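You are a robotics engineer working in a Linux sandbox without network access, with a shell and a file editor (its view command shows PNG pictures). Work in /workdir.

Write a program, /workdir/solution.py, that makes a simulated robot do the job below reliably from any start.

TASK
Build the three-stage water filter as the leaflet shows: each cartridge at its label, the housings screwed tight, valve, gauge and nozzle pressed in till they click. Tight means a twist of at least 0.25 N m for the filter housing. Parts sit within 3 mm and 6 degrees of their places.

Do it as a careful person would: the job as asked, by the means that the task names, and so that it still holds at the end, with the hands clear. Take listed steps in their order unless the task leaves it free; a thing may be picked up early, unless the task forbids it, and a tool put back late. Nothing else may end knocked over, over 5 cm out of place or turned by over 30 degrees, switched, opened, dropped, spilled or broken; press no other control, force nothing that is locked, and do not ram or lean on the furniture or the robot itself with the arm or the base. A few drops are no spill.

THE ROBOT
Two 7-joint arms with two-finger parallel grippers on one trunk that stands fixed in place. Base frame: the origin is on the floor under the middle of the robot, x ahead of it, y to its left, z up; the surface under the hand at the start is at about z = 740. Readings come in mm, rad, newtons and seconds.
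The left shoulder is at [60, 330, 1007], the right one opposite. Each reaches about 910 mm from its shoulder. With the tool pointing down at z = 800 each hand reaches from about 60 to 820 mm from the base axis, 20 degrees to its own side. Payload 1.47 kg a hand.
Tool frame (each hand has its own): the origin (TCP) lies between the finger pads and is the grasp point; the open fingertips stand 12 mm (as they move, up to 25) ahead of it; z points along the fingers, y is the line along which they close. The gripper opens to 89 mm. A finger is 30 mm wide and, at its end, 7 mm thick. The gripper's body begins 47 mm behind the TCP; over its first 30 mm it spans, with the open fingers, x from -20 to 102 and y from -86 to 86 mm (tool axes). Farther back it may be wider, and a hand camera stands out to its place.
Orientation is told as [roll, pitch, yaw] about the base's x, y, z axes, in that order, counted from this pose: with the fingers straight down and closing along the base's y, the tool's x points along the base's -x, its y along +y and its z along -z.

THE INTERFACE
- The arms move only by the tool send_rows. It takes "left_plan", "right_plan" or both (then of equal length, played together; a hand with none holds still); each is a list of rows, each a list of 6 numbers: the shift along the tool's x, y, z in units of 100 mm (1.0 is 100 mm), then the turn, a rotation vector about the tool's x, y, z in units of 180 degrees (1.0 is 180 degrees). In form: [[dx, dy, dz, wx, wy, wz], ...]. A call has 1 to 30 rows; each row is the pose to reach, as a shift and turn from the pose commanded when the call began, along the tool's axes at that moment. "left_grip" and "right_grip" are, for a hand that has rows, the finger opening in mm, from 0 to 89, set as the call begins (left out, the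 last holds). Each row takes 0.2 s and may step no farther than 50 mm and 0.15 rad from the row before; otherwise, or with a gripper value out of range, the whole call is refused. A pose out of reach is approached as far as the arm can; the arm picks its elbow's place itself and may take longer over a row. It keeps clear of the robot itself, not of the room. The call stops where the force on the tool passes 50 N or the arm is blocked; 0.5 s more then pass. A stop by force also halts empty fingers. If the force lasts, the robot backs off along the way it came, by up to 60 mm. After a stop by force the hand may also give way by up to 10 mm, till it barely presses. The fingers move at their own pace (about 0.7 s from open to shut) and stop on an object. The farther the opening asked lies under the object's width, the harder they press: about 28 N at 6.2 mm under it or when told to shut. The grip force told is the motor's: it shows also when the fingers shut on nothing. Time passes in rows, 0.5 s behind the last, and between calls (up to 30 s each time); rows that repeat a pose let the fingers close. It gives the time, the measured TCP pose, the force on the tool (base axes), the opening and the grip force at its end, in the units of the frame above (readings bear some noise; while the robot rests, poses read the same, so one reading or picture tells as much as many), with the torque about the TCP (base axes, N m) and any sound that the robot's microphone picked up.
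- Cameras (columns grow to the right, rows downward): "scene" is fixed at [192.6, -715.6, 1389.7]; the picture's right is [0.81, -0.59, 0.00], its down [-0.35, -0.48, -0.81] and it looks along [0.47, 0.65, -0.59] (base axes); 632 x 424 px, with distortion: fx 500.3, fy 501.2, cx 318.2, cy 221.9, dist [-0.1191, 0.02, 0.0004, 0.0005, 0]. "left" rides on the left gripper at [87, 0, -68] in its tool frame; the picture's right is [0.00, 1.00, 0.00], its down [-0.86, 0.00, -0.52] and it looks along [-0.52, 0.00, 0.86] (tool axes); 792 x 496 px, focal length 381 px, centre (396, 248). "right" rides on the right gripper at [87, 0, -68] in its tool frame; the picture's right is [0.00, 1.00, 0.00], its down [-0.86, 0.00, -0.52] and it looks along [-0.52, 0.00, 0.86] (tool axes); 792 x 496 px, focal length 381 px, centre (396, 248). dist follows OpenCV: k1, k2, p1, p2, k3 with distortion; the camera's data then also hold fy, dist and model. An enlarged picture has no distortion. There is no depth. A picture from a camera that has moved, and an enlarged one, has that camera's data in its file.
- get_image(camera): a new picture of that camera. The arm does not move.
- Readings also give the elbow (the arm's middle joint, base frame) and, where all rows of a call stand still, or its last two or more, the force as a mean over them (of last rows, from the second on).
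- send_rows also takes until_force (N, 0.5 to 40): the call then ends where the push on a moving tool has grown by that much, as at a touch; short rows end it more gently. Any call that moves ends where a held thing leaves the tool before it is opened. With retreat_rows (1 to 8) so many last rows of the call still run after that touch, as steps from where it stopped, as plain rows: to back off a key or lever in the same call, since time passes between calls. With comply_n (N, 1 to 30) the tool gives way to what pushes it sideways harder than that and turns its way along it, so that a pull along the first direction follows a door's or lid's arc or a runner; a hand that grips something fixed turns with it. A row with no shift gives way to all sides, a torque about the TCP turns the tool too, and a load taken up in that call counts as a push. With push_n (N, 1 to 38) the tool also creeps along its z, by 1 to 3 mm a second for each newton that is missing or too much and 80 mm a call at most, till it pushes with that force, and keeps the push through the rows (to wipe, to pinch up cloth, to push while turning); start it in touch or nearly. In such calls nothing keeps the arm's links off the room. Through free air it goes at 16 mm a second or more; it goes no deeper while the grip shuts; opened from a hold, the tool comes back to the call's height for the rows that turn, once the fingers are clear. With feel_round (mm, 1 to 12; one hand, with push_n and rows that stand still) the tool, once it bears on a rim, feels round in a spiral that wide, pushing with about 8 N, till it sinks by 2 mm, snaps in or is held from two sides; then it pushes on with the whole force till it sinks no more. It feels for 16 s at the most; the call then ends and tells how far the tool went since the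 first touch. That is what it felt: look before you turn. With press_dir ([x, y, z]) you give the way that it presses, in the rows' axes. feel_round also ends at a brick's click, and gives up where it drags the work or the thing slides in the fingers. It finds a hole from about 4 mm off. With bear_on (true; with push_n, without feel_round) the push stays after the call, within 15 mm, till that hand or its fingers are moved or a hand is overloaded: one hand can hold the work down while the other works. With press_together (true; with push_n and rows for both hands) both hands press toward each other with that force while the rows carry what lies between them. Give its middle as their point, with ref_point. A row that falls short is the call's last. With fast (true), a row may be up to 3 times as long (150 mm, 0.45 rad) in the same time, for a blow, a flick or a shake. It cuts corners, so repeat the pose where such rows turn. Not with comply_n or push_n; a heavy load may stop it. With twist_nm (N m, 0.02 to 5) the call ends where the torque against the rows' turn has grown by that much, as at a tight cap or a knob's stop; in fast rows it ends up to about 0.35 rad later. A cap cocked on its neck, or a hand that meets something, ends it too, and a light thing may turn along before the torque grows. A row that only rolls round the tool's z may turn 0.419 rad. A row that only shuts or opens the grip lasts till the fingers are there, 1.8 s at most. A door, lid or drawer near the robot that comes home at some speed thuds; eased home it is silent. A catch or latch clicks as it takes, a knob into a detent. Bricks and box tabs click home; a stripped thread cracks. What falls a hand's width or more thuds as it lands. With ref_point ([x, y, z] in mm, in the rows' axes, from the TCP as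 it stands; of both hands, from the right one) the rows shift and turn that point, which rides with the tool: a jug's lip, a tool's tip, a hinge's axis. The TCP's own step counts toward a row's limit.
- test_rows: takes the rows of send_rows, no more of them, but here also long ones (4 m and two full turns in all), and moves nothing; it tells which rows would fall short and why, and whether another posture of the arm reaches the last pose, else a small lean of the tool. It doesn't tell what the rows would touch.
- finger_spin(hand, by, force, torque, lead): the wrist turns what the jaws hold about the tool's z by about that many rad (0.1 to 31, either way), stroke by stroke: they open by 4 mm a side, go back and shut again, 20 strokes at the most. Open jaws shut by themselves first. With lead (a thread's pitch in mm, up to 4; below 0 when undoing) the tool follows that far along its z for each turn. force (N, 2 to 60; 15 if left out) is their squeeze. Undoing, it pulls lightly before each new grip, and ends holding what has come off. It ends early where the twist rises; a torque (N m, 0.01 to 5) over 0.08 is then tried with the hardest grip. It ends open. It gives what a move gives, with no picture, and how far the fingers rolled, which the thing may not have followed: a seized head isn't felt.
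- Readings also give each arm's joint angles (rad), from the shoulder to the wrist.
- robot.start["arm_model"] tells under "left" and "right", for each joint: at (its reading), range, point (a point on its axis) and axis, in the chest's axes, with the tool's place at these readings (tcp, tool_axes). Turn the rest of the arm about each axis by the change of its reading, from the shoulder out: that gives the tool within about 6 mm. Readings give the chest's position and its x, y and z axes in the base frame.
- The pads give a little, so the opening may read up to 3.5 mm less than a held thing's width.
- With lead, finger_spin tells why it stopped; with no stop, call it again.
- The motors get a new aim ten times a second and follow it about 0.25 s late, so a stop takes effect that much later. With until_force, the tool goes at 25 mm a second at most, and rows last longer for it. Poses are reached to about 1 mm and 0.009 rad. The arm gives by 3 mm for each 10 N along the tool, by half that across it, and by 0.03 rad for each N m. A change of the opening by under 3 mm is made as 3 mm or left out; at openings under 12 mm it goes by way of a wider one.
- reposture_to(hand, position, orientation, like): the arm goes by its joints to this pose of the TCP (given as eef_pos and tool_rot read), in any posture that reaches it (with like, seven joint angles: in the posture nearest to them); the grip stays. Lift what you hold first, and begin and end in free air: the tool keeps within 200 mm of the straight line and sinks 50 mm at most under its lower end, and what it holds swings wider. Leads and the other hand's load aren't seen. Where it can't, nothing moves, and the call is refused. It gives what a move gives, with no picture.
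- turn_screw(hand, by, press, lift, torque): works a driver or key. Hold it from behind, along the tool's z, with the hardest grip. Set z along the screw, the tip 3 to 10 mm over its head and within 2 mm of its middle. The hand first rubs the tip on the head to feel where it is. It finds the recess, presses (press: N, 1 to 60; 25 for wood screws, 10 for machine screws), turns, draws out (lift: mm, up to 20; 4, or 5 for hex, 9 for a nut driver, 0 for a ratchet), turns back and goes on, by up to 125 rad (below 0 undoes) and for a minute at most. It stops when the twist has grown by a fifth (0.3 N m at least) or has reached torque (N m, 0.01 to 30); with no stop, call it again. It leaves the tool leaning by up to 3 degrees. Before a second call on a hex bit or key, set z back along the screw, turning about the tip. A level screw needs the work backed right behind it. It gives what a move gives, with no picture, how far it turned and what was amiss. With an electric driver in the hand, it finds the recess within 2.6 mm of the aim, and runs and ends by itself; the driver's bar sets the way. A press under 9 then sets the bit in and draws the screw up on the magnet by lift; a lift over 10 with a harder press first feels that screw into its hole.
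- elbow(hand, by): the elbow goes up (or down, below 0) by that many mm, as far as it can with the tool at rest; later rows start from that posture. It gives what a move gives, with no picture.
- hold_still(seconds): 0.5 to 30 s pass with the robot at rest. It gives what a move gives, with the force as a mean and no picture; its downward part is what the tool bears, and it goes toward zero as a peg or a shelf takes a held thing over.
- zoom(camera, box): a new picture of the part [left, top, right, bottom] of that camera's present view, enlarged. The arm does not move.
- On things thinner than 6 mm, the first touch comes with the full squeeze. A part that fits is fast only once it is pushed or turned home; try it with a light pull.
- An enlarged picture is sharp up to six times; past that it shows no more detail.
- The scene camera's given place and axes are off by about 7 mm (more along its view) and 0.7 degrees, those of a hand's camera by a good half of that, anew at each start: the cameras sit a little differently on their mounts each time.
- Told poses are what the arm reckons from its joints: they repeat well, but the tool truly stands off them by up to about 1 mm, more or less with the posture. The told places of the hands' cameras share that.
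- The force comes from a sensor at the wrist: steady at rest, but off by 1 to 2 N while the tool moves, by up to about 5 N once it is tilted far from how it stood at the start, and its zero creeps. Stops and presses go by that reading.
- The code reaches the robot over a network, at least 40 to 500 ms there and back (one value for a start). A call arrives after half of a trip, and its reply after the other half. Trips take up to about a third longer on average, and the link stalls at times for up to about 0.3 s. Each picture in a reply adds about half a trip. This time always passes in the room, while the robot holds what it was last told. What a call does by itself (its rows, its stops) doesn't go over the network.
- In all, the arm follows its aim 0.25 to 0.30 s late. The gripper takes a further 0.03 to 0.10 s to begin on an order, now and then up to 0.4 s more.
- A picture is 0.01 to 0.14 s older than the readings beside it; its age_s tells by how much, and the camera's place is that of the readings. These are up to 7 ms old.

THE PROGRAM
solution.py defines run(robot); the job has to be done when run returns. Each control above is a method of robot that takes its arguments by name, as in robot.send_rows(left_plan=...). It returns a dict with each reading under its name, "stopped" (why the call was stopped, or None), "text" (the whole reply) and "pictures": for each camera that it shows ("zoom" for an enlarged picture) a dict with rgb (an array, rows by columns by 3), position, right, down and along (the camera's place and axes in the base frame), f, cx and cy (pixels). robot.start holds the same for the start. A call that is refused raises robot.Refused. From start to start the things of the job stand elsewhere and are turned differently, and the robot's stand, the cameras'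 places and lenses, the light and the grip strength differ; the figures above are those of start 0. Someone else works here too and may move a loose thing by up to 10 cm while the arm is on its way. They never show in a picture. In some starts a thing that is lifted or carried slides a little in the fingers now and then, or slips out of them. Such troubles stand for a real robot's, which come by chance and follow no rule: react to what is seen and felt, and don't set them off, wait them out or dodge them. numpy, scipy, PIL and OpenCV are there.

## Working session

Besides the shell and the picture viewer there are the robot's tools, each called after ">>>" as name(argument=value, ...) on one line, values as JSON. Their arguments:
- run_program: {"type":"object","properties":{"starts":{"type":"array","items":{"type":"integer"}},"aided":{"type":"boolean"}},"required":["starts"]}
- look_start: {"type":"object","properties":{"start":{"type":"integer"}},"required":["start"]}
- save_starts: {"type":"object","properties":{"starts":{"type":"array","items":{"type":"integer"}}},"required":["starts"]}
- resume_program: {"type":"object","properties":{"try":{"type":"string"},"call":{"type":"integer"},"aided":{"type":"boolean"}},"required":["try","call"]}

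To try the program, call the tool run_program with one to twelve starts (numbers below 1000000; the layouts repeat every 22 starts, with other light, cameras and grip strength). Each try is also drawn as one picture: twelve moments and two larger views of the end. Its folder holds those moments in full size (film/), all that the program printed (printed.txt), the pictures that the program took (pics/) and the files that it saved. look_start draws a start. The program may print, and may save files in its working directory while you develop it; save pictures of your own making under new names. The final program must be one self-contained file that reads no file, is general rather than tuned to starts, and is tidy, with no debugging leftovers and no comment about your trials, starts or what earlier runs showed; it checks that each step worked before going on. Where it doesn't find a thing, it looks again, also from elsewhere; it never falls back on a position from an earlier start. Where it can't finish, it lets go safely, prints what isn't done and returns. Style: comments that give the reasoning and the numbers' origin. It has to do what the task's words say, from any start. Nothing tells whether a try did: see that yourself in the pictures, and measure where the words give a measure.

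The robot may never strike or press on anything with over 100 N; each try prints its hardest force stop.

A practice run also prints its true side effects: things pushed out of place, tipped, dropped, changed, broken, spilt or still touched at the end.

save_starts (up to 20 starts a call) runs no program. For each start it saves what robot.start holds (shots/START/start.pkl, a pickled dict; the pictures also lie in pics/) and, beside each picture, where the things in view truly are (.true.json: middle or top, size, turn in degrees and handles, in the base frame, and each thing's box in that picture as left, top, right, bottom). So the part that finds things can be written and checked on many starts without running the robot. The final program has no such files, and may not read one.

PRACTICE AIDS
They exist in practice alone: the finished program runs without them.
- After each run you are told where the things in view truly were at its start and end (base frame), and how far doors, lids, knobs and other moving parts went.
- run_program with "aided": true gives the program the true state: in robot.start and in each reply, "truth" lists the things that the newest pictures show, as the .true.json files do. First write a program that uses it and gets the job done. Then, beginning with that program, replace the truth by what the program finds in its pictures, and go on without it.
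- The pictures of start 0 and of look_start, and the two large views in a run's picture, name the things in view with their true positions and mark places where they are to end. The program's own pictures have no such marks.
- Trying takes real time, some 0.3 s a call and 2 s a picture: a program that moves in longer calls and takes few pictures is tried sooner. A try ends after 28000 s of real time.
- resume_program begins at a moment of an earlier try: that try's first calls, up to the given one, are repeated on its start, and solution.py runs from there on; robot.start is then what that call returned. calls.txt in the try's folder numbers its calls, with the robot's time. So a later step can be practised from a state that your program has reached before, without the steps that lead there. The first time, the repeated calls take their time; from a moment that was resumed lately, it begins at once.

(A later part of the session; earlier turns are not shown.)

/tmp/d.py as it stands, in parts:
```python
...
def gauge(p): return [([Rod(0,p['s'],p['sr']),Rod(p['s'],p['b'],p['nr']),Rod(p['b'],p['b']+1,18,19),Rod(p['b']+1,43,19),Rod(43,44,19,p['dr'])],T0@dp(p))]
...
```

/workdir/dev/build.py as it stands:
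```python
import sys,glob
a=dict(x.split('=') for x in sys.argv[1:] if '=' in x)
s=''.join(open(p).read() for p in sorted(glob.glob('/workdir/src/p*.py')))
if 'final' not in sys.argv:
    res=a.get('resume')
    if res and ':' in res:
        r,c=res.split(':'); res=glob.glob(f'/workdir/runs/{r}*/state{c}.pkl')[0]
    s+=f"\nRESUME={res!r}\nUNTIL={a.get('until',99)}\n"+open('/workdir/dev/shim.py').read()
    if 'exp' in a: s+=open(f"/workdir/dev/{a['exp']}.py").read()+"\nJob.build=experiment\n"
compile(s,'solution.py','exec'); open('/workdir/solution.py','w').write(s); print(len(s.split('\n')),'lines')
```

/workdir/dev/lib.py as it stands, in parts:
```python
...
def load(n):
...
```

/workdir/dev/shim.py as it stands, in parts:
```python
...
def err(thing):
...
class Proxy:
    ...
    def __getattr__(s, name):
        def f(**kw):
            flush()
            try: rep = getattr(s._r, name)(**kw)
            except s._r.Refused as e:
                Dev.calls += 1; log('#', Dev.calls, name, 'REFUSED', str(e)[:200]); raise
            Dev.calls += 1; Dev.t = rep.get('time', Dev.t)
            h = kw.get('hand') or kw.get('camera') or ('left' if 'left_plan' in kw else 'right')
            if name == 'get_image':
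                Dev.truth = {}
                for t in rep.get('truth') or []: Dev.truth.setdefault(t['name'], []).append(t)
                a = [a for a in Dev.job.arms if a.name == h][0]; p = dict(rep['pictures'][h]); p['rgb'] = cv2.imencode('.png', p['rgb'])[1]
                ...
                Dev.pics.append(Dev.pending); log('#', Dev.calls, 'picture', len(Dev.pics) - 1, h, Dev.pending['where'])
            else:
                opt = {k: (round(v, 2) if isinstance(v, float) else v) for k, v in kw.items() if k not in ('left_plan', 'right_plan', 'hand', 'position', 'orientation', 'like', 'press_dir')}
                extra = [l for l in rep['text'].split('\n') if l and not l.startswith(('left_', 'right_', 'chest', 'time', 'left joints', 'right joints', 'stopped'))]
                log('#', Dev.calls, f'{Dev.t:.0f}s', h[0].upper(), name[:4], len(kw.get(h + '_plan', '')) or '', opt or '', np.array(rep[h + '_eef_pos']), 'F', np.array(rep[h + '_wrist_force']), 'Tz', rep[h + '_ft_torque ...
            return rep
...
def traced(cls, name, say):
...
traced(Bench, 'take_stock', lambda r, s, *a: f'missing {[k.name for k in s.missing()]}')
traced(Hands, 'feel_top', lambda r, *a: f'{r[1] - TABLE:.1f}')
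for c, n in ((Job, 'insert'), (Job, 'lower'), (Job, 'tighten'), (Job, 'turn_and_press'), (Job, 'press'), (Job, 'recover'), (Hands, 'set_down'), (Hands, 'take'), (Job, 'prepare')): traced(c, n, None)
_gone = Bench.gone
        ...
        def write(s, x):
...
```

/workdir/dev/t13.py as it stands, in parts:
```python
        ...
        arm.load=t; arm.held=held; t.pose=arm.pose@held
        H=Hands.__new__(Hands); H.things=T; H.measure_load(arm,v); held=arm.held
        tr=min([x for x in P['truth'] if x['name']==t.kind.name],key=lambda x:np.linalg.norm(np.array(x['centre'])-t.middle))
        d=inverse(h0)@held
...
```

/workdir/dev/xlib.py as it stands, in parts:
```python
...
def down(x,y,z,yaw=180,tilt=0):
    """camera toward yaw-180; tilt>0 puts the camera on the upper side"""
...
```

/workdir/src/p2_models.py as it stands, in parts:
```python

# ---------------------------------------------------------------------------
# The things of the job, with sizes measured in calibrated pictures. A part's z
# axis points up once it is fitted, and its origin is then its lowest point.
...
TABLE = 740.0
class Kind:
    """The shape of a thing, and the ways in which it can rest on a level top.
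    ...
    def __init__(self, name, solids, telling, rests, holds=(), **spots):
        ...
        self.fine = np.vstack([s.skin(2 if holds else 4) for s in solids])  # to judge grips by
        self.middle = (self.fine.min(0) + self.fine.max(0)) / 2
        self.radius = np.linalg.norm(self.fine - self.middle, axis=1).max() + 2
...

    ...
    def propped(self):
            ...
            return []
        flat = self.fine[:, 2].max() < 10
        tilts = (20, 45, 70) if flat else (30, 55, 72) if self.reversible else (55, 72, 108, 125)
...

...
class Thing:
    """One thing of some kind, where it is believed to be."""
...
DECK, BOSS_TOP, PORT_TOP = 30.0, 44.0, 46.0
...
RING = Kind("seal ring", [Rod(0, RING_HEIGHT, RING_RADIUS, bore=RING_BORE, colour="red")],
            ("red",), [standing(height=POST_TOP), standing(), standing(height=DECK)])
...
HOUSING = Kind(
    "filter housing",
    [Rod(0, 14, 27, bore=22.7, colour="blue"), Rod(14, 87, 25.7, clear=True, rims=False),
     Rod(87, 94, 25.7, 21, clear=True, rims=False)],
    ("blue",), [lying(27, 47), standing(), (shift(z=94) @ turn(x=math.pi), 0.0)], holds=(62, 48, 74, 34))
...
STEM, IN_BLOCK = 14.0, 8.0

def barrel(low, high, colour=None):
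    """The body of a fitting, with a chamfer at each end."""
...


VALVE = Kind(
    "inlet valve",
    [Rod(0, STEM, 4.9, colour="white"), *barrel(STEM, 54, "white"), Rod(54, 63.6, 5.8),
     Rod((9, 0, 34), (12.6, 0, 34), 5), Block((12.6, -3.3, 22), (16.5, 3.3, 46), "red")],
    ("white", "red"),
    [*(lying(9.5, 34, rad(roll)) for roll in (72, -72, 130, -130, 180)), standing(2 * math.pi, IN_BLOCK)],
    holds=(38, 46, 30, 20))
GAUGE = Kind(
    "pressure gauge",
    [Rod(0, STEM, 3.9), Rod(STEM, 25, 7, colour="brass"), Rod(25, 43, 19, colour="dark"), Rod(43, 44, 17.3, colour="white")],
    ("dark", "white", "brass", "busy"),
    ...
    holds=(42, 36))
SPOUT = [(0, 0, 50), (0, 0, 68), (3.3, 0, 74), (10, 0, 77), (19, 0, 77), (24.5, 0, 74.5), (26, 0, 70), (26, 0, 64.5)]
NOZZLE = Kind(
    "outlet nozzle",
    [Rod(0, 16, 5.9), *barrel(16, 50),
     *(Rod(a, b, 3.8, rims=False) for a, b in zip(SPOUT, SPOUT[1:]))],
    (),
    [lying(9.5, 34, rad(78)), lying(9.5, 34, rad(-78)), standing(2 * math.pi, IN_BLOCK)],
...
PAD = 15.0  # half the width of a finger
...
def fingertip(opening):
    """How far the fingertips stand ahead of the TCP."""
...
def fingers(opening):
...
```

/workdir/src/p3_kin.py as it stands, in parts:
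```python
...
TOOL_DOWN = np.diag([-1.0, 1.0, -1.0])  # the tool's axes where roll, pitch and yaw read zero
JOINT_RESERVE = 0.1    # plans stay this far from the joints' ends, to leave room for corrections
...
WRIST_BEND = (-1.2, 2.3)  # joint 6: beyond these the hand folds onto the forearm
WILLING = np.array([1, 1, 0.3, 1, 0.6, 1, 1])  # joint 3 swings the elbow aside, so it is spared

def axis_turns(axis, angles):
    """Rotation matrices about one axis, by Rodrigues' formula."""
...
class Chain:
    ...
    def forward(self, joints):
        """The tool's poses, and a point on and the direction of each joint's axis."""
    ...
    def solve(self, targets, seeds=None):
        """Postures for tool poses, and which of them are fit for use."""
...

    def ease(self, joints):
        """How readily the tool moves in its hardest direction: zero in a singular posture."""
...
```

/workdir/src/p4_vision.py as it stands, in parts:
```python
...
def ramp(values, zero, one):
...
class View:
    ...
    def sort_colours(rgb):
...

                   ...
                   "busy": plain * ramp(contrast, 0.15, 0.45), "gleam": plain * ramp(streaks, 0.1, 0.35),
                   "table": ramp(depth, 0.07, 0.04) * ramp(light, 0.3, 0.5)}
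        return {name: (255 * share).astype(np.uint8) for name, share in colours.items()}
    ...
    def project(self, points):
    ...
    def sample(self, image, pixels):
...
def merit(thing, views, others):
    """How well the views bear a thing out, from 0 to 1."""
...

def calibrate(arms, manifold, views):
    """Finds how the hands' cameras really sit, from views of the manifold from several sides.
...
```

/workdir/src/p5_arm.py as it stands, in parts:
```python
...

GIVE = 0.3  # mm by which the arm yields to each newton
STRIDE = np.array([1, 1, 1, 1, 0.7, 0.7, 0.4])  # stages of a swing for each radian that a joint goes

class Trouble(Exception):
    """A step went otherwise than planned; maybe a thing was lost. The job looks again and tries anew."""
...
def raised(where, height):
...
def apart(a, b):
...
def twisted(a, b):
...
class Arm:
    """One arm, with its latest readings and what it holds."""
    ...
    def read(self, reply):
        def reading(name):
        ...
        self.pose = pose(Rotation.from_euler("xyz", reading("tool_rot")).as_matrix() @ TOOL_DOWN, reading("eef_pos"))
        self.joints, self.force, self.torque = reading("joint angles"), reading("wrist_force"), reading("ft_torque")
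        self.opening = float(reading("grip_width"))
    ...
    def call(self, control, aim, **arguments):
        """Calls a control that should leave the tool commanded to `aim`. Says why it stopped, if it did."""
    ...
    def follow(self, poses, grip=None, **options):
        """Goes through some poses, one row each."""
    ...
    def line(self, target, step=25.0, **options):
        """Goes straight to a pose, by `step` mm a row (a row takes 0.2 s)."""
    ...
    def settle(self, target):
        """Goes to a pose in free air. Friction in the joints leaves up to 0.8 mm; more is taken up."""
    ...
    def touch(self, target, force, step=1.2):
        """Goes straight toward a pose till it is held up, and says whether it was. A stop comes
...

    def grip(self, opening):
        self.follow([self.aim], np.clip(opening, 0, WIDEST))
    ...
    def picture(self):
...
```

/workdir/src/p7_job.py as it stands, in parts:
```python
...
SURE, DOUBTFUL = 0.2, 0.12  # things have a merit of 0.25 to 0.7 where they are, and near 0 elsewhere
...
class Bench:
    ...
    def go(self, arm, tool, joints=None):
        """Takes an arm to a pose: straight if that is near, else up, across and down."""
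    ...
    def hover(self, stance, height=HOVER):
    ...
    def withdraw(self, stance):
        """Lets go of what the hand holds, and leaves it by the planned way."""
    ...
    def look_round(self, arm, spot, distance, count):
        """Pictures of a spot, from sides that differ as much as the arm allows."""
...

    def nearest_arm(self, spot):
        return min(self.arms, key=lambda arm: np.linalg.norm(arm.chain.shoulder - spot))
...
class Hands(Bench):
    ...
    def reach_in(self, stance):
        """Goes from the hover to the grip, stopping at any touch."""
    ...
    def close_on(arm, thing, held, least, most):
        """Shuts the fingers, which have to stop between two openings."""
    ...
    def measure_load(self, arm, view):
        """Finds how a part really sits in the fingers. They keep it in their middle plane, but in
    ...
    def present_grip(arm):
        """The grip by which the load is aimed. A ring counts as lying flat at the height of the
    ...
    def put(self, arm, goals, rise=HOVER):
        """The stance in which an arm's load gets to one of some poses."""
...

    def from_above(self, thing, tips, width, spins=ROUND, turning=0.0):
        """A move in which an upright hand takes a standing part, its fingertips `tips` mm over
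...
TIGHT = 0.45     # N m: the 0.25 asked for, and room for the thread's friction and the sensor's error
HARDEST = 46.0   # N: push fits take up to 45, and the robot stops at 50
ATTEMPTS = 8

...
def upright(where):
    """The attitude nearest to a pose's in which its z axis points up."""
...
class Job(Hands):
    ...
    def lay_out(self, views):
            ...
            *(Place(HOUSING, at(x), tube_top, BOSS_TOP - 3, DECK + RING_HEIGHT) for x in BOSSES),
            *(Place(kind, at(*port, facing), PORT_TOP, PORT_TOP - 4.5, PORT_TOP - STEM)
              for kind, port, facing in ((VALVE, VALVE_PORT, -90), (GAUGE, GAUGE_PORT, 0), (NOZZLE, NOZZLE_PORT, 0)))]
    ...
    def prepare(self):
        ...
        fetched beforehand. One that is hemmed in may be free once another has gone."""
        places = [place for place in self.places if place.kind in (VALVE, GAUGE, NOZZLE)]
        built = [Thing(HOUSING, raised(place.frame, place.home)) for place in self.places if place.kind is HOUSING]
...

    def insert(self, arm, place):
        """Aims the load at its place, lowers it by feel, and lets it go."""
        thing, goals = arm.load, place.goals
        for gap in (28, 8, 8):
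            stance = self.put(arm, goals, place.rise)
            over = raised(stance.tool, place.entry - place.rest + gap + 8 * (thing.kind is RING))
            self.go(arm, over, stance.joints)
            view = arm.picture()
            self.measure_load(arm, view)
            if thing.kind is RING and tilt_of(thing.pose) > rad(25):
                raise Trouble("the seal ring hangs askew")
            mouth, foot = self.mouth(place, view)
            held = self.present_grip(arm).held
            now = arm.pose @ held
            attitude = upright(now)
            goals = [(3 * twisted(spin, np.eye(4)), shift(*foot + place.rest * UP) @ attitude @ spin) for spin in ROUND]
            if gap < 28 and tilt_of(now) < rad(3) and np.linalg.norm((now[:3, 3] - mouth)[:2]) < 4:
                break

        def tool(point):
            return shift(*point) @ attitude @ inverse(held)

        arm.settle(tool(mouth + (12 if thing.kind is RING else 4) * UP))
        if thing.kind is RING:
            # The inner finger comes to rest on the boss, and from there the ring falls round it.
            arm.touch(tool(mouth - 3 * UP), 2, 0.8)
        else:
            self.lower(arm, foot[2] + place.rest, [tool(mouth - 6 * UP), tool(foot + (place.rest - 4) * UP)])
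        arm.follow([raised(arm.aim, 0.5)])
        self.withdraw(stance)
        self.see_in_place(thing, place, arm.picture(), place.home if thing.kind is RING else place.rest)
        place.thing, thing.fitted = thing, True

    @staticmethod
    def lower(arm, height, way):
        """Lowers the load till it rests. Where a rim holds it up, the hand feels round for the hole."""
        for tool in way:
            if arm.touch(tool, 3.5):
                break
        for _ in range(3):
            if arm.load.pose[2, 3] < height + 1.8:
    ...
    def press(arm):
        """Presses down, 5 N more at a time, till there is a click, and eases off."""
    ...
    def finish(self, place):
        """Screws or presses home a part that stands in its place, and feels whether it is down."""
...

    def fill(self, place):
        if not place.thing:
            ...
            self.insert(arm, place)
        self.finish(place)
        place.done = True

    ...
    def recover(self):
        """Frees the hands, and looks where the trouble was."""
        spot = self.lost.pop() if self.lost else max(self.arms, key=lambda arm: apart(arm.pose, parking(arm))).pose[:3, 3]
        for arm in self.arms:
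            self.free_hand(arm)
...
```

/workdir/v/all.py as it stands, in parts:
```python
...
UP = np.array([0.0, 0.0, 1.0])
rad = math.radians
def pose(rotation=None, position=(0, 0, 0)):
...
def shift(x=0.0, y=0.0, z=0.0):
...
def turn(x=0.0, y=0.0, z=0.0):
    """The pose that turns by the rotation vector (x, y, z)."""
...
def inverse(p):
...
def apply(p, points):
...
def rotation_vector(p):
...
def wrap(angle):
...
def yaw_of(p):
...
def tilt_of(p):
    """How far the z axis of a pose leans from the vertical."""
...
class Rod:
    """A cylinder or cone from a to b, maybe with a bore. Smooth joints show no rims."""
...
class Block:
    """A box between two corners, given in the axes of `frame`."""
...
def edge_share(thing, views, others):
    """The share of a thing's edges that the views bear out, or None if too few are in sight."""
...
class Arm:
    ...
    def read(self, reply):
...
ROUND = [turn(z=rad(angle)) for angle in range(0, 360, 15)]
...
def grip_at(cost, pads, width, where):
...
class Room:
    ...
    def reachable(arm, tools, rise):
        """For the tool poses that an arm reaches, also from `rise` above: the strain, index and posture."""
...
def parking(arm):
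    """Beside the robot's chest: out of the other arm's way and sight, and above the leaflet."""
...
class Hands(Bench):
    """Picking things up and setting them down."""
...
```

View /workdir/v/a.png

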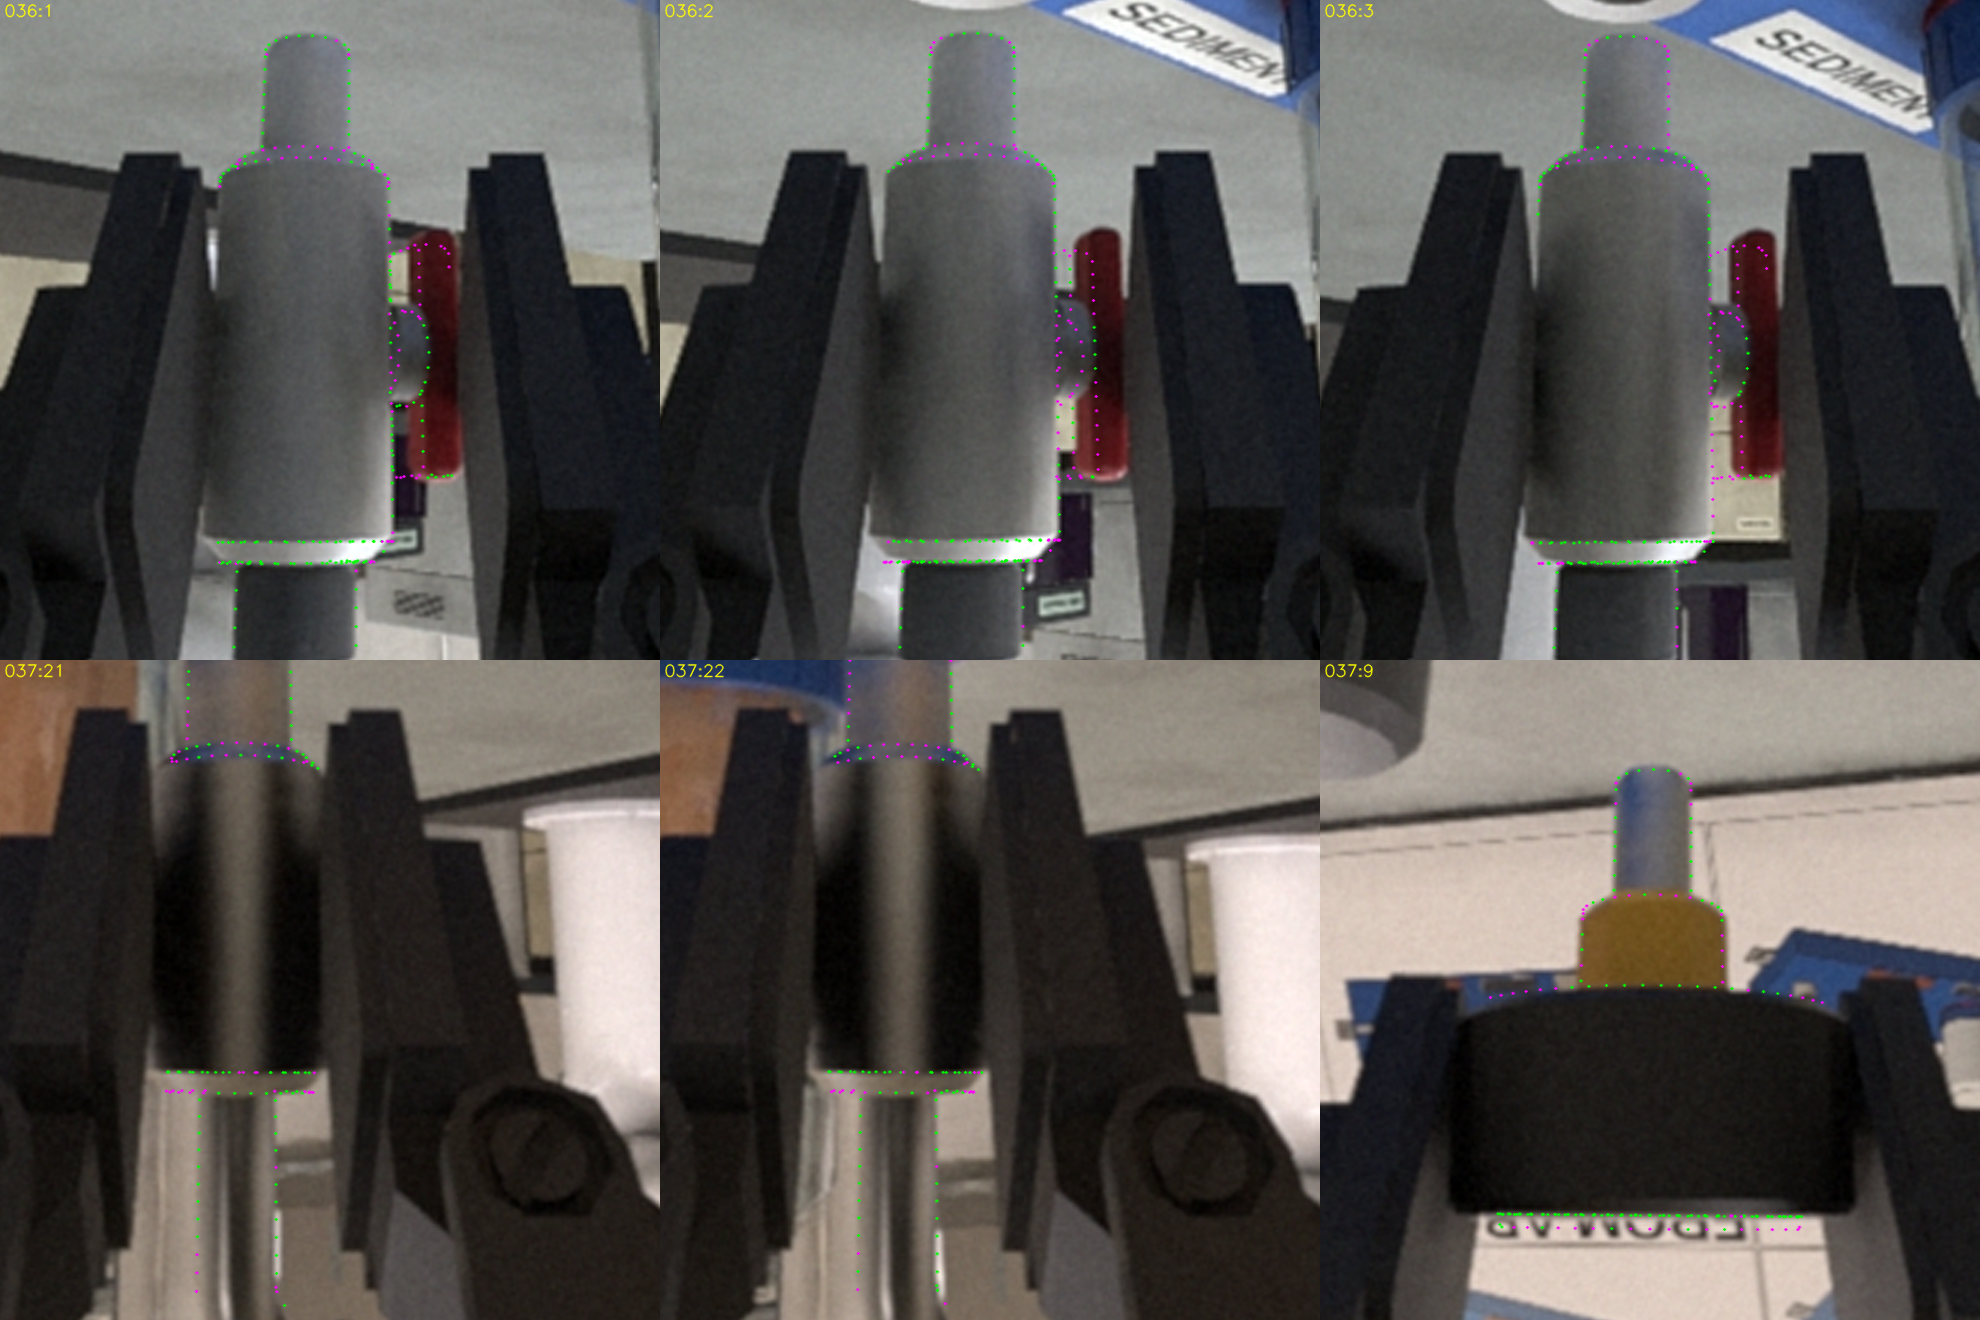

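```bash
cd /workdir && python3 - <<'E'
p='src/p2_models.py'; s=open(p).read()
a=s.index("def barrel("); b=s.index("VALVE = Kind(")
s=s[:a]+'''def barrel(low, high, radius, colour=None):
    """A turned piece of a fitting, with a chamfer of a fifth of its radius at each end."""
    cut = radius / 5
    return [Rod(low, low + cut, radius - cut, radius, colour=colour), Rod(high - cut, high, radius, radius - cut, colour=colour),
            Rod(low + cut, high - cut, radius, colour=colour, rims=False)]


'''+s[b:]
s=s.replace('''[Rod(0, STEM, 4.9, colour="white"), *barrel(STEM, 54, "white"), Rod(54, 63.6, 5.8),''','''[*barrel(0, 17, 5, "white"), *barrel(STEM, 54, 9.5, "white"), *barrel(52, 64, 6),''')
s=s.replace("Block((12.6, -3.3, 22), (16.5, 3.3, 46)","Block((12.6, -3.3, 21.3), (16.7, 3.3, 46.7)")
s=s.replace("[Rod(0, 16, 5.9), *barrel(16, 50),","[*barrel(0, 19, 6), *barrel(16, 50, 9.5),")
s=s.replace('''[Rod(0, STEM, 3.9), Rod(STEM, 25, 7, colour="brass"), Rod(25, 43, 19, colour="dark"), Rod(43, 44, 17.3, colour="white")]''','''[*barrel(0, 16, 4), Rod(STEM, 26, 7.2, colour="brass"), Rod(26, 43.5, 19, colour="dark"), Rod(43.5, 44, 17.3, colour="white")]''')
open(p,'w').write(s)
p='dev/t13.py'; s=open(p).read()
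s=s.replace("        H=Hands.__new__","""        _fit=fit
        def fit(g,vs,o,d,f):
            _fit(g,vs,o,d,f); x=inverse(arm.pose@h0)@g.pose; print('     ',x[:3,3],np.degrees(rotation_vector(x)),'%.2f'%edge_share(g,vs,o))
        H=Hands.__new__""").replace("held=arm.held\n","held=arm.held; fit=_fit\n")
open(p,'w').write(s)
E
python3 dev/t13.py 036:1,2 037:21,22 037:9,10 034:86,87 037:1,2
```

```text
      [ 0.1  -1.26 -0.33] [-0.79 -0.29 -9.93] 0.39
      [ 1.12 -4.9   0.19] [-2.19 -0.7  -9.1 ] 0.51
036:1,2 1 foot [608.75 134.6  814.36] change [ 1.12 -4.9   0.19] [-2.19 -0.7  -9.1 ] share 0.51 err [-0.13  0.11  0.4 ] tilt 2.2 2 yaw -69 32.0 [814.0, 879.0]
      [ 0.85 -5.82 -0.43] [-2.31 -0.7  -9.23] 0.51
      [ 0.91 -6.09 -0.4 ] [-1.96 -0.53 -8.12] 0.50
036:1,2 2 foot [613.48 138.71 795.19] change [ 0.85 -5.82 -0.43] [-2.31 -0.7  -9.23] share 0.51 err [-0.4   0.38  0.2 ] tilt 0.3 1 yaw -69 32.0 [795.0, 859.0]
      [-0.42 -0.77  0.31] [-0.65  0.01 -1.12] 0.35
      [ 0.28 -4.66 -0.73] [-6.23 -1.27 -8.78] 0.46
037:21,22 21 foot [ 639.53 -193.81  813.75] change [ 0.28 -4.66 -0.73] [-6.23 -1.27 -8.78] share 0.46 err [ 0.11  0.85 -1.88] tilt 6.5 1 yaw -174 -165.0 [815.0, 896.0]
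      [-0.13 -4.05 -0.42] [-5.24 -1.19 -9.94] 0.48
      [-0.2  -3.71 -0.46] [ -4.84  -1.14 -11.89] 0.48
037:21,22 22 foot [ 639.87 -195.13  792.82] change [-0.13 -4.05 -0.42] [-5.24 -1.19 -9.94] share 0.48 err [ 0.32  1.73 -1.7 ] tilt 5.1 0 yaw -175 -165.0 [794.0, 875.0]
      [-0.43 -0.02  0.12] [ 0.04  0.56 -0.  ] 0.69
      [-0.46 -0.02  0.13] [ 0.05  0.56 -0.  ] 0.68
037:9,10 9 foot [671.89 138.28 814.26] change [-0.43 -0.02  0.12] [ 0.04  0.56 -0.  ] share 0.69 err [-0.89  0.26  0.26] tilt 0.6 0 yaw -15 -132.0 [814.0, 858.0]
      [-0.8   0.23  1.17] [0.01 0.48 0.  ] 0.73
      [-1.46  0.22  1.19] [-0.05  0.5   0.  ] 0.73
037:9,10 10 foot [672.37 138.83 794.67] change [-0.8   0.23  1.17] [0.01 0.48 0.  ] share 0.73 err [-0.7  -0.22  0.67] tilt 0.2 1 yaw -15 -132.0 [794.0, 839.0]
      [ 0.53 -2.78 -0.27] [-2.14 -0.78 -9.66] 0.44
      [ 0.99 -4.64 -0.07] [-2.71 -0.89 -9.38] 0.49
034:86,87 86 foot [610.96 136.2  813.94] change [ 0.53 -2.78 -0.27] [-2.14 -0.78 -9.66] share 0.44 err [ 1.02  0.78 -0.01] tilt 2.3 2 yaw -70 32.0 [813.0, 878.0]
      [ 1.04 -4.12 -0.35] [-2.82 -1.08 -8.68] 0.51
      [ 1.13 -4.57 -0.33] [-2.56 -0.94 -8.33] 0.51
034:86,87 87 foot [610.82 135.32 795.97] change [ 1.04 -4.12 -0.35] [-2.82 -1.08 -8.68] share 0.51 err [0.22 0.23 0.01] tilt 3.0 2 yaw -69 32.0 [795.0, 860.0]
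      [-0.16 -0.92 -0.4 ] [-0.41  0.02  4.76] 0.52
      [-0.15 -1.17 -0.39] [-0.57  0.01 -9.17] 0.53
037:1,2 1 foot [611.29 137.24 814.52] change [-0.16 -0.92 -0.4 ] [-0.41  0.02  4.76] share 0.52 err [0.51 0.43 0.53] tilt 0.4 0 yaw -55 32.0 [814.0, 878.0]
      [-0.25 -1.48 -0.43] [-0.63  0.12  5.69] 0.53
      [-0.22 -1.71 -0.42] [-0.68  0.15  5.9 ] 0.53
037:1,2 2 foot [612.64 138.56 795.49] change [-0.25 -1.48 -0.43] [-0.63  0.12  5.69] share 0.53 err [ 0.71 -0.49  0.49] tilt 0.2 1 yaw -54 32.0 [795.0, 859.0]
```

```bash
cd /workdir && sed -i 's/\[\*barrel(0, 19, 6), \*barrel(16, 50, 9.5),/[*barrel(0, 17, 6), *barrel(STEM, 48, 9.5),/; s/SPOUT = \[(0, 0, 50)/SPOUT = [(0, 0, 48)/' src/p2_models.py && python3 dev/t13.py 037:21,22,23,24 037:3,4
```

```text
      [-0.4  -1.05  0.4 ] [-0.71  0.01 -0.83] 0.50
      [-0.32 -1.57  0.32] [ 0.21  0.27 -0.93] 0.47
037:21,22,23,24 21 foot [ 641.12 -197.13  814.88] change [-0.4  -1.05  0.4 ] [-0.71  0.01 -0.83] share 0.50 err [ 0.38 -0.18 -0.81] tilt 0.9 1 yaw -166 -165.0 [815.0, 896.0]
      [-0.76 -0.91  0.85] [-0.25  0.26  0.25] 0.46
      [-0.81 -0.79  0.78] [1.04 0.52 3.36] 0.44
037:21,22,23,24 22 foot [ 641.29 -198.    794.1 ] change [-0.76 -0.91  0.85] [-0.25  0.26  0.25] share 0.46 err [ 0.47  0.36 -0.58] tilt 0.1 0 yaw -165 -165.0 [794.0, 875.0]
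      [-0.96 -1.05  0.94] [-0.2   0.3   0.32] 0.44
      [-0.51 -2.77  1.53] [-4.45 -0.62  0.04] 0.42
037:21,22,23,24 23 foot [ 640.02 -196.99  778.79] change [-0.96 -1.05  0.94] [-0.2   0.3   0.32] share 0.44 err [ 0.82 -0.18 -0.02] tilt 0.9 3 yaw -162 -163.0 [778.0, 861.0]
      [-0.78 -1.    1.  ] [-0.04  0.39  0.49] 0.45
      [-0.55 -2.34  1.55] [-4.45 -0.57 -1.48] 0.43
037:21,22,23,24 24 foot [ 639.93 -196.94  778.27] change [-0.78 -1.    1.  ] [-0.04  0.39  0.49] share 0.45 err [ 0.61  0.13 -0.56] tilt 1.1 3 yaw -162 -163.0 [777.0, 860.0]
      [0.35 0.19 0.93] [-0.21  0.33  0.82] 0.37
      [-1.53  4.13  2.18] [5.7  3.28 1.61] 0.53
037:3,4 3 foot [611.96 137.13 782.88] change [-1.53  4.13  2.18] [5.7  3.28 1.61] share 0.53 err [-0.26 -0.67  0.56] tilt 5.5 6 yaw -66 35.0 [781.0, 847.0]
      [-1.83  4.    2.15] [ 5.19  3.44 -0.55] 0.52
      [-1.71  3.72  2.13] [ 4.67  3.24 -0.73] 0.52
037:3,4 4 foot [612.28 137.75 778.8 ] change [-1.83  4.    2.15] [ 5.19  3.44 -0.55] share 0.52 err [-0.97 -1.01  0.49] tilt 5.2 5 yaw -68 34.0 [777.0, 843.0]
```

```bash
cd /workdir && python3 - <<'E'
p='src/p5_arm.py'; s=open(p).read()
s=s.replace('''GIVE = 0.3  # mm by which the arm yields to each newton
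''','''GIVE = (0.3, 0.8)  # mm by which the arm yields to each newton, from stiff postures to soft ones
''')
s=s.replace('''self.joints, self.force, self.torque = reading("joint angles"), reading("wrist_force"), reading("ft_torque")''','''self.joints, self.force = reading("joint angles"), reading("wrist_force")''')
s=s.replace('''    def grip(self, opening):''','''    def press(self, most, depth):
        """Presses straight down, 4 N more at a time, till there is a click, the force is `most` or
        the tool has sunk by `depth`; then eases off. Under load the arm gives sideways too, which
        would cock a part in its hole. So each step aims off by the give that the readings show."""
        straight, idle, clicks, push = self.pose, self.force[2], self.clicks, 0
        for _ in range(25):
            if self.clicks > clicks or push > most - 1 or straight[2, 3] - self.pose[2, 3] > depth:
                break
            more = min(4, most - push)
            ahead = 1 + more / max(push, 6)
            give, tip = (self.pose - self.aim)[:3, 3], rotation_vector(self.pose @ inverse(self.aim))
            aim = pose((turn(*-ahead * tip[:2]) @ straight)[:3, :3], straight[:3, 3] - ahead * give)
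            aim[2, 3] = self.aim[2, 3] - more * np.clip(give[2] / max(push, 1), *GIVE)
            self.follow([aim])
            push = self.force[2] - idle
        self.line(raised(straight, self.pose[2, 3] - straight[2, 3]))

    def grip(self, opening):''')
open(p,'w').write(s)

p='src/p4_vision.py'; s=open(p).read()
s=s.replace('''"table": ramp(depth''','''"pink": ramp(warm, 0, 0.15), "table": ramp(depth''')
s=s.replace('''def calibrate(''','''def dial_turn(gauge, views):
    """By how much a gauge is turned from its pose so far. Its red needle rests on the dial's zero.
    The needle is thinner than a pixel's blur, so it only tinges the white."""
    angles = np.radians(np.arange(360))
    needle = np.array([(r, 0, 44) for r in range(4, 13)]) @ axis_turns(UP, angles + NEEDLE).transpose(0, 2, 1)
    tinge = sum(view.sample(view.colours["pink"], view.project(apply(gauge.pose, needle))[0]).mean(1) for view in views)
    peak = np.maximum(tinge - (tinge.max() + np.median(tinge)) / 2, 0)
    return np.angle(peak @ np.exp(1j * angles))


def calibrate(''')
open(p,'w').write(s)

p='src/p2_models.py'; s=open(p).read()
s=s.replace('''GAUGE = Kind(''','''NEEDLE = rad(-135)  # where the dial's zero lies
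GAUGE = Kind(''')
open(p,'w').write(s)

p='src/p7_job.py'; s=open(p).read()
a=s.index("    def from_above("); b=s.index("# ---------------------------------------------------------------------------\n# The job.")
s=s[:a]+'''    def from_above(self, thing, tips, width, turning=0.0):
        """The easiest stance of a hand along a standing part's axis, with the fingertips `tips` mm over
        that part's foot, from which the wrist can turn it by some angle. A spout has to lie along the pads."""
        grips = [grip_at(0, thing.pose @ shift(z=tips + PAD) @ spin @ pose(TOOL_DOWN), width, thing.pose)
                 for spin in ROUND[::12 if thing.kind is NOZZLE else 1]]
        stances = [self.room.stance(strain + 0.2 * (apart(arm.pose, parking(arm)) < 20), arm, grips[i].tool, joints, thing, grips[i])
                   for arm in self.arms for strain, i, joints in self.room.reachable(arm, [grip.tool for grip in grips], 45)
                   if arm.chain.solve(thing.pose @ turn(z=turning) @ inverse(grips[i].held), joints + turning * WRIST_ROLL)[1][0]]
        if not any(stances):
            raise Trouble(f"no hand gets at the {thing.kind.name} from above")
        return min(filter(None, stances), key=lambda stance: stance.cost)

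    def set_fingers_on(self, thing, opening):
        """Sets the fingertips lightly on top of a standing part. Returns the arm and how high the part's foot is."""
        top = thing.kind.top
        stance = self.from_above(thing, top + 6, opening)._replace(opening=opening, back=0)
        arm = stance.arm
        self.hover(stance, 10)
        arm.touch(raised(stance.tool, -20), 3)
        return arm, arm.pose[2, 3] - fingertip(opening) - top


'''+s[b:]
s=s.replace('''HARDEST = 46.0   # N: push fits take up to 45, and the robot stops at 50
''','''HARDEST = 47.0   # N: push fits take up to 45, and the robot stops at 50
SEALED = 5.0     # mm over its home: here a fitting has passed its seal, stands firm and meets its catch
# For each fitting: the fingertips' height and its width where it is held from above.
TOP_GRIPS = {VALVE: (55, 12), GAUGE: (32, 38), NOZZLE: (49, 8)}
''')
s=s.replace("PORT_TOP, PORT_TOP - 4.5, PORT_TOP - STEM)","PORT_TOP, PORT_TOP - STEM + SEALED, PORT_TOP - STEM)")
a=s.index("    def insert("); b=s.index("    def fill(")
s=s[:a]+'''    def insert(self, arm, place):
        """Aims the load at its place, lowers it by feel, and lets it go."""
        thing, goals = arm.load, place.goals
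        for gap in (28, 8, 8):
            stance = self.put(arm, goals, place.rise)
            over = raised(stance.tool, place.entry - place.rest + gap + 8 * (thing.kind is RING))
            self.go(arm, over, stance.joints)
            view = arm.picture()
            self.measure_load(arm, view)
            if thing.kind is RING and tilt_of(thing.pose) > rad(25):
                raise Trouble("the seal ring hangs askew")
            mouth, foot = self.mouth(place, view)
            held = self.present_grip(arm).held
            now = arm.pose @ held
            attitude = upright(now)
            goals = [(3 * twisted(spin, np.eye(4)), shift(*foot + place.rest * UP) @ attitude @ spin) for spin in ROUND]
            if gap < 28 and tilt_of(now) < rad(3) and np.linalg.norm((now[:3, 3] - mouth)[:2]) < 4:
                break

        def tool(point):
            return shift(*point) @ attitude @ inverse(held)

        arm.settle(tool(mouth + (12 if thing.kind is RING else 4) * UP))
        if thing.kind is RING:
            # The inner finger comes to rest on the boss, and from there the ring falls round it.
            arm.touch(tool(mouth - 3 * UP), 2, 0.8)
        elif thing.kind in TOP_GRIPS:
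            self.lower(arm, mouth[2] - 3.5, [tool(foot + place.rest * UP)])
            self.push_past_seal(arm, foot + place.rest * UP)
        else:
            self.lower(arm, foot[2] + place.rest, [tool(mouth - 6 * UP), tool(foot + (place.rest - 4) * UP)])
        arm.follow([raised(arm.aim, 0.5)])
        self.withdraw(stance)
        if thing.kind not in TOP_GRIPS:
            self.see_in_place(thing, place, arm.picture(), place.home if thing.kind is RING else place.rest)
        place.thing, thing.fitted = thing, True

    @staticmethod
    def lower(arm, height, way):
        """Lowers the load till it rests. Where a rim holds it up, the hand feels round for the hole:
        gently, or the part would swing in the fingers."""
        for tool in way:
            if arm.touch(tool, 3.5):
                break
        for _ in range(3):
            if arm.load.pose[2, 3] < height + 1.8:
                return
            arm.follow([arm.aim] * 2, push_n=5, feel_round=4, press_dir=(-arm.aim[2, :3]).tolist())
            if arm.load.pose[2, 3] > height:
                arm.follow([raised(arm.aim, 1)])
                arm.touch(raised(arm.aim, height - 4 - arm.load.pose[2, 3]), 3.5)
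        if arm.load.pose[2, 3] > height + 3:
            raise Trouble(f"the {arm.load.kind.name} does not go into its place")

    def push_past_seal(self, arm, foot):
        """Sets a fitting upright in the mouth of its port, and pushes it in so far that it stands alone."""
        self.measure_load(arm, arm.picture())
        now = arm.load.pose
        if tilt_of(now) > rad(2):
            arm.line(shift(*foot[:2], now[2, 3] + 0.5) @ upright(now) @ inverse(arm.held), 1)
        # The fingers begin to slide along it at about 22 N.
        arm.press(24, now[2, 3] - foot[2] - 1.2)

    def see_in_place(self, thing, place, view, height):
        """Makes sure that a round part stands at its place."""
        others = [other for other in self.things if other is not thing]
        seat = raised(place.frame, height)
        seated = Thing(thing.kind, seat)
        fit(seated, [view], others, (0.8, 0.8, 1, 0.02, 0.02, 0), seat)
        worth = merit(seated, [view], others)
        if thing.kind is RING:
            cocked = [Thing(RING, seat @ way @ shift(3, 0, 7.5) @ turn(y=rad(16))) for way in ROUND[::3]]
            for guess in cocked:
                fit(guess, [view], others, (3, 3, 1, 0.06, 0.06, 0))
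            guess = max(cocked, key=lambda guess: merit(guess, [view], others))
            if merit(guess, [view], others) > worth + 0.03 and tilt_of(guess.pose) > rad(8):
                thing.pose = guess.pose
                raise Trouble("the seal ring lies cocked on its boss")
        if worth < DOUBTFUL:
            raise Trouble(f"the {thing.kind.name} is not at its place", thing)
        thing.pose = seat

    def tighten(self, place):
        """Screws a housing down on its ring, and feels that it is down. The thread's pitch is 3 mm."""
        thing = place.thing
        stance = self.from_above(thing, 76, 54)
        arm = stance.arm
        self.hover(stance, 40)
        self.reach_in(stance)
        tight = any("torque" in arm.call("finger_spin", None, hand=arm.name, by=22, force=20, torque=TIGHT, lead=3)
                    for _ in range(2))
        self.withdraw(stance)
        arm, foot = self.set_fingers_on(thing, 0)
        arm.line(raised(arm.aim, 20))
        thing.pose = raised(place.frame, foot - TABLE)
        if not tight or abs(foot - TABLE - place.home) > 2.5:
            raise Trouble("the housing does not come down tight")

    def inspect(self, place):
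        """Finds how deep a fitting stands in its port, how it leans and which way it faces."""
        thing = place.thing
        others = [other for other in self.things if other is not thing]
        views = self.look_round(self.working_arm(), apply(place.frame, (0, 0, 75)), 230, 3)
        seat = raised(place.frame, place.rest)
        guesses = [Thing(thing.kind, raised(seat, height) @ spin) for height in (-4, 3)
                   for spin in (ROUND[::2] if thing.kind.one_sided else ROUND[:1])]
        for doubt, keep in (((0.4, 0.4, 2.5, 0.03, 0.03, 0.15), 4), ((0.3, 0.3, 1, 0.02, 0.02, 0.07), 1)):
            for guess in guesses:
                fit(guess, views, others, doubt, seat, rough=keep > 1)
            guesses = sorted(guesses, key=lambda guess: -merit(guess, views, others))[:keep]
        if merit(guesses[0], views, others) < DOUBTFUL:
            raise Trouble(f"the {thing.kind.name} is not in its port", thing)
        thing.pose = guesses[0].pose
        if thing.kind is GAUGE:
            thing.pose = thing.pose @ turn(z=dial_turn(thing, views))

    def seat(self, place):
        """Turns a fitting the way the leaflet shows, and presses it home. That takes more than the
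        grip can pass on, so the fingertips bear on the shoulder of valve or nozzle, or on the gauge's rim."""
        thing = place.thing
        for attempt in range(5):
            self.inspect(place)
            error = wrap(yaw_of(place.frame) - yaw_of(thing.pose))
            height = thing.pose[2, 3] - TABLE
            home = height < place.home + SEALED / 2
            if home and abs(error) < rad(2.5 + attempt / 2):
                return
            error = np.clip(error, -2.4, 2.4)  # the wrist's range always has room for this much
            tips, width = TOP_GRIPS[thing.kind]
            stance = self.from_above(thing, tips, width, error)
            arm = stance.arm
            self.hover(stance, 45)
            self.reach_in(stance)
            self.close_on(arm, thing, inverse(stance.tool) @ thing.pose, width - 4, width + 4)
            arm.settle(shift(*place.frame[:2, 3], TABLE + height) @ turn(z=yaw_of(thing.pose) + error) @ inverse(arm.held))
            if not home and thing.kind is not GAUGE:
                arm.press(HARDEST, 20)
            self.withdraw(stance)
            if not home and thing.kind is GAUGE:
                arm, _ = self.set_fingers_on(thing, 26)
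                arm.press(HARDEST - 3, 20)
                arm.line(raised(arm.aim, 20))
        raise Trouble(f"the {thing.kind.name} does not go home")

'''+s[b:]
s=s.replace('''        self.finish(place)
        place.done = True''','''        if place.kind is HOUSING:
            self.tighten(place)
        elif place.kind in TOP_GRIPS:
            self.seat(place)
        place.done = True''')
s=s.replace('''    def nearest_arm(self, spot):''','''    def working_arm(self):
        return max(self.arms, key=lambda arm: apart(arm.pose, parking(arm)))

    def nearest_arm(self, spot):''')
s=s.replace("max(self.arms, key=lambda arm: apart(arm.pose, parking(arm))).pose[:3, 3]\n        for arm","self.working_arm().pose[:3, 3]\n        for arm")
s=s.replace("places = [place for place in self.places if place.kind in (VALVE, GAUGE, NOZZLE)]","places = [place for place in self.places if place.kind in TOP_GRIPS]")
open(p,'w').write(s)

p='src/p2_models.py'; s=open(p).read()
s=s.replace('''        self.middle = (self.fine.min(0)''','''        self.top = self.fine[:, 2].max()
        self.middle = (self.fine.min(0)''').replace("flat = self.fine[:, 2].max() < 10","flat = self.top < 10")
open(p,'w').write(s)
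p='src/p3_kin.py'; s=open(p).read()
s=s.replace('''WILLING =''','''WRIST_ROLL = np.array([0, 0, 0, 0, 0, 0, 1])  # the joints' share in turning a hanging tool about the vertical
WILLING =''')
open(p,'w').write(s)
p='dev/shim.py'; s=open(p).read()
s=s.replace("traced(Hands, 'feel_top', lambda r, *a: f'{r[1] - TABLE:.1f}')","traced(Hands, 'set_fingers_on', lambda r, *a: f'{r[1] - TABLE:.1f}')\ntraced(Job, 'inspect', lambda r, s, p: f'foot {p.thing.pose[2,3]:.1f} {err(p.thing)}')\ntraced(Arm, 'press', None)")
s=s.replace("(Job, 'turn_and_press'), (Job, 'press'), ","(Job, 'seat'), ")
s=s.replace("not l.startswith(('left_',","not l.startswith(('stops so', 'left_',")
open(p,'w').write(s)
E
python3 - <<'E'
exec(open('/workdir/dev/lib.py').read())
st=pickle.load(open('/workdir/shots/0/start.pkl','rb'))
class R: start=st
for h in('left','right'):
    a=Arm(R,h); print(a.chain.forward(a.joints)[2][0,6])
E
cat dev/t10.py
```

```text
[0. 0. 1.]
[ 0. -0. -1.]
exec(open('/workdir/dev/t6.py').read().split("if __name__")[0])
class Dry(Job):
    def __init__(s,n):
        super().__init__(R(n)); K,s.table,m=pickle.load(open(f'/workdir/data/w{n}.pkl','rb'))
        s.things+=[Thing(KINDS[k],p) for k,p in K]; s.manifold=s.things[0]; s.manifold.fitted=True; s.room.cruise=CRUISE; s.out=f'{n}:'
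    def take(s,t,plan):
        m=s.m=plan()
        if not m: raise Trouble('nomove')
        k=t.kind; s.out+=f' {k.name[0]}{k.name.split()[-1][0]}{m.pick.arm.name[0].upper()}{lean(m.pick.tool)}/{lean(m.put.tool)}({m.cost:.1f})'
        if k in (VALVE,GAUGE,NOZZLE): s.out+=f'w{m.grip.width:.0f}'
        t.pose=m.put.tool@m.grip.held; return m.pick.arm
    def set_down(s,arm,goals): s.out+='>'
    def insert(s,arm,place): place.thing=s.m.thing; place.thing.fitted=True
    def finish(s,place):
        t=place.thing
        if t.kind is HOUSING: s.from_above(t,76,54)
        if t.kind.one_sided: s.from_above(t,*{VALVE: (56, 12, ROUND), NOZZLE: (50, 8, ROUND[::12])}[t.kind],wrap(yaw_of(place.frame)-yaw_of(t.pose)))
        if t.kind in(HOUSING,VALVE,GAUGE,NOZZLE): s.from_above(t,t.kind.fine[:,2].max()+6,0)
        t.pose=raised(place.frame,place.home)
if __name__=='__main__':
  for n in map(int,sys.argv[1:]):
    t0=time.time(); j=Dry(n); j.lay_out([])
    for p in j.places:
        if p is j.places[3]: j.out+=' ['; j.prepare(); j.out+=' ]'
        try: j.fill(p)
        except Trouble as e:
            j.out+=f' !!{p.kind.name}:{e}'; t=[t for t in j.all_of(p.kind) if not t.fitted][0]; t.pose=raised(p.frame,p.home); t.fitted=True
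    print(j.out,f'{time.time()-t0:.0f}s',flush=True)
```

```bash
cd /workdir && python3 - <<'E'
p='src/p3_kin.py'; s=open(p).read()
s=s.replace('''WRIST_ROLL = np.array([0, 0, 0, 0, 0, 0, 1])  # the joints' share in turning a hanging tool about the vertical
''','')
s=s.replace('''    def ease(self, joints):''','''    def can_roll(self, joints, angle):
        """Whether the last joint has the range to turn a hanging tool so far about the vertical."""
        rolled = joints[6] + angle * self.forward(joints)[2][0, 6, 2]
        return self.limits[6, 0] + JOINT_RESERVE < rolled < self.limits[6, 1] - JOINT_RESERVE

    def ease(self, joints):''')
open(p,'w').write(s)
p='src/p7_job.py'; s=open(p).read()
s=s.replace("if arm.chain.solve(thing.pose @ turn(z=turning) @ inverse(grips[i].held), joints + turning * WRIST_ROLL)[1][0]]","if arm.chain.can_roll(joints, turning)]")
open(p,'w').write(s)
E
python3 dev/build.py resume=034:500
```

```text
2140 lines
```

>>> resume_program(try="034_start0", call=499, aided=true)

```text
start 0: the program ran to its end; ended at 1692 s after 204 calls; force stops 0; side effects: none; picture: runs/038_start0/film.png
truly, at the start (base frame, mm): seal ring middle [507.0, -322.0, 760.0], turned -82.0 degrees; core tube middle [540.0, -414.0, 790.0], turned -103.0 degrees; sediment cartridge middle [763.0, 261.0, 776.0], turned -169.0 degrees; seal ring middle [596.0, -309.0, 760.0], turned -82.0 degrees; core tube middle [588.0, -425.0, 790.0], turned -103.0 degrees; carbon cartridge middle [810.0, 196.0, 776.0], turned -28.0 degrees; seal ring middle [685.0, -296.0, 760.0], turned -82.0 degrees; core tube middle [637.0, -436.0, 790.0], turned -103.0 degrees; resin cartridge middle [635.0, 271.0, 776.0], turned -55.0 degrees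; filter housing middle [549.0, 388.0, 767.0], turned 31.0 degrees; filter housing middle [526.0, 243.0, 787.0], turned -114.0 degrees; filter housing middle [735.0, 376.0, 767.0], turned 156.0 degrees; inlet valve middle [786.0, 50.0, 748.0], turned 143.0 degrees; pressure gauge middle [884.0, -150.0, 762.0], turned -117.0 degrees; outlet nozzle middle [886.0, -254.0, 747.0], turned -96.0 degrees; seal holder middle [596.0, -309.0, 750.0], turned -82.0 degrees
truly, at the end (base frame, mm): seal ring middle [641.0, 58.0, 772.0], turned -143.0 degrees; sediment cartridge middle [641.0, 58.0, 820.0], turned -136.0 degrees; seal ring middle [640.0, -30.0, 772.0], turned -48.0 degrees; core tube middle [640.0, 58.0, 814.0], turned 150.0 degrees; carbon cartridge middle [641.0, -30.0, 820.0], turned -16.0 degrees; seal ring middle [640.0, -117.0, 772.0], turned -152.0 degrees; core tube middle [640.0, -30.0, 814.0], turned 92.0 degrees; resin cartridge middle [641.0, -118.0, 820.0], turned 18.0 degrees; filter housing middle [640.0, -30.0, 821.0], turned 42.0 degrees; filter housing middle [640.0, 58.0, 821.0], turned 91.0 degrees; filter housing middle [640.0, -118.0, 821.0], turned 26.0 degrees; inlet valve middle [608.0, 138.0, 804.0], turned -90.0 degrees; pressure gauge middle [672.0, 137.0, 795.0], turned -91.0 degrees; outlet nozzle middle [640.0, -209.0, 813.0], turned -91.0 degrees
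[704] END calls 704 t 1691 cpu 18 pics 33
```

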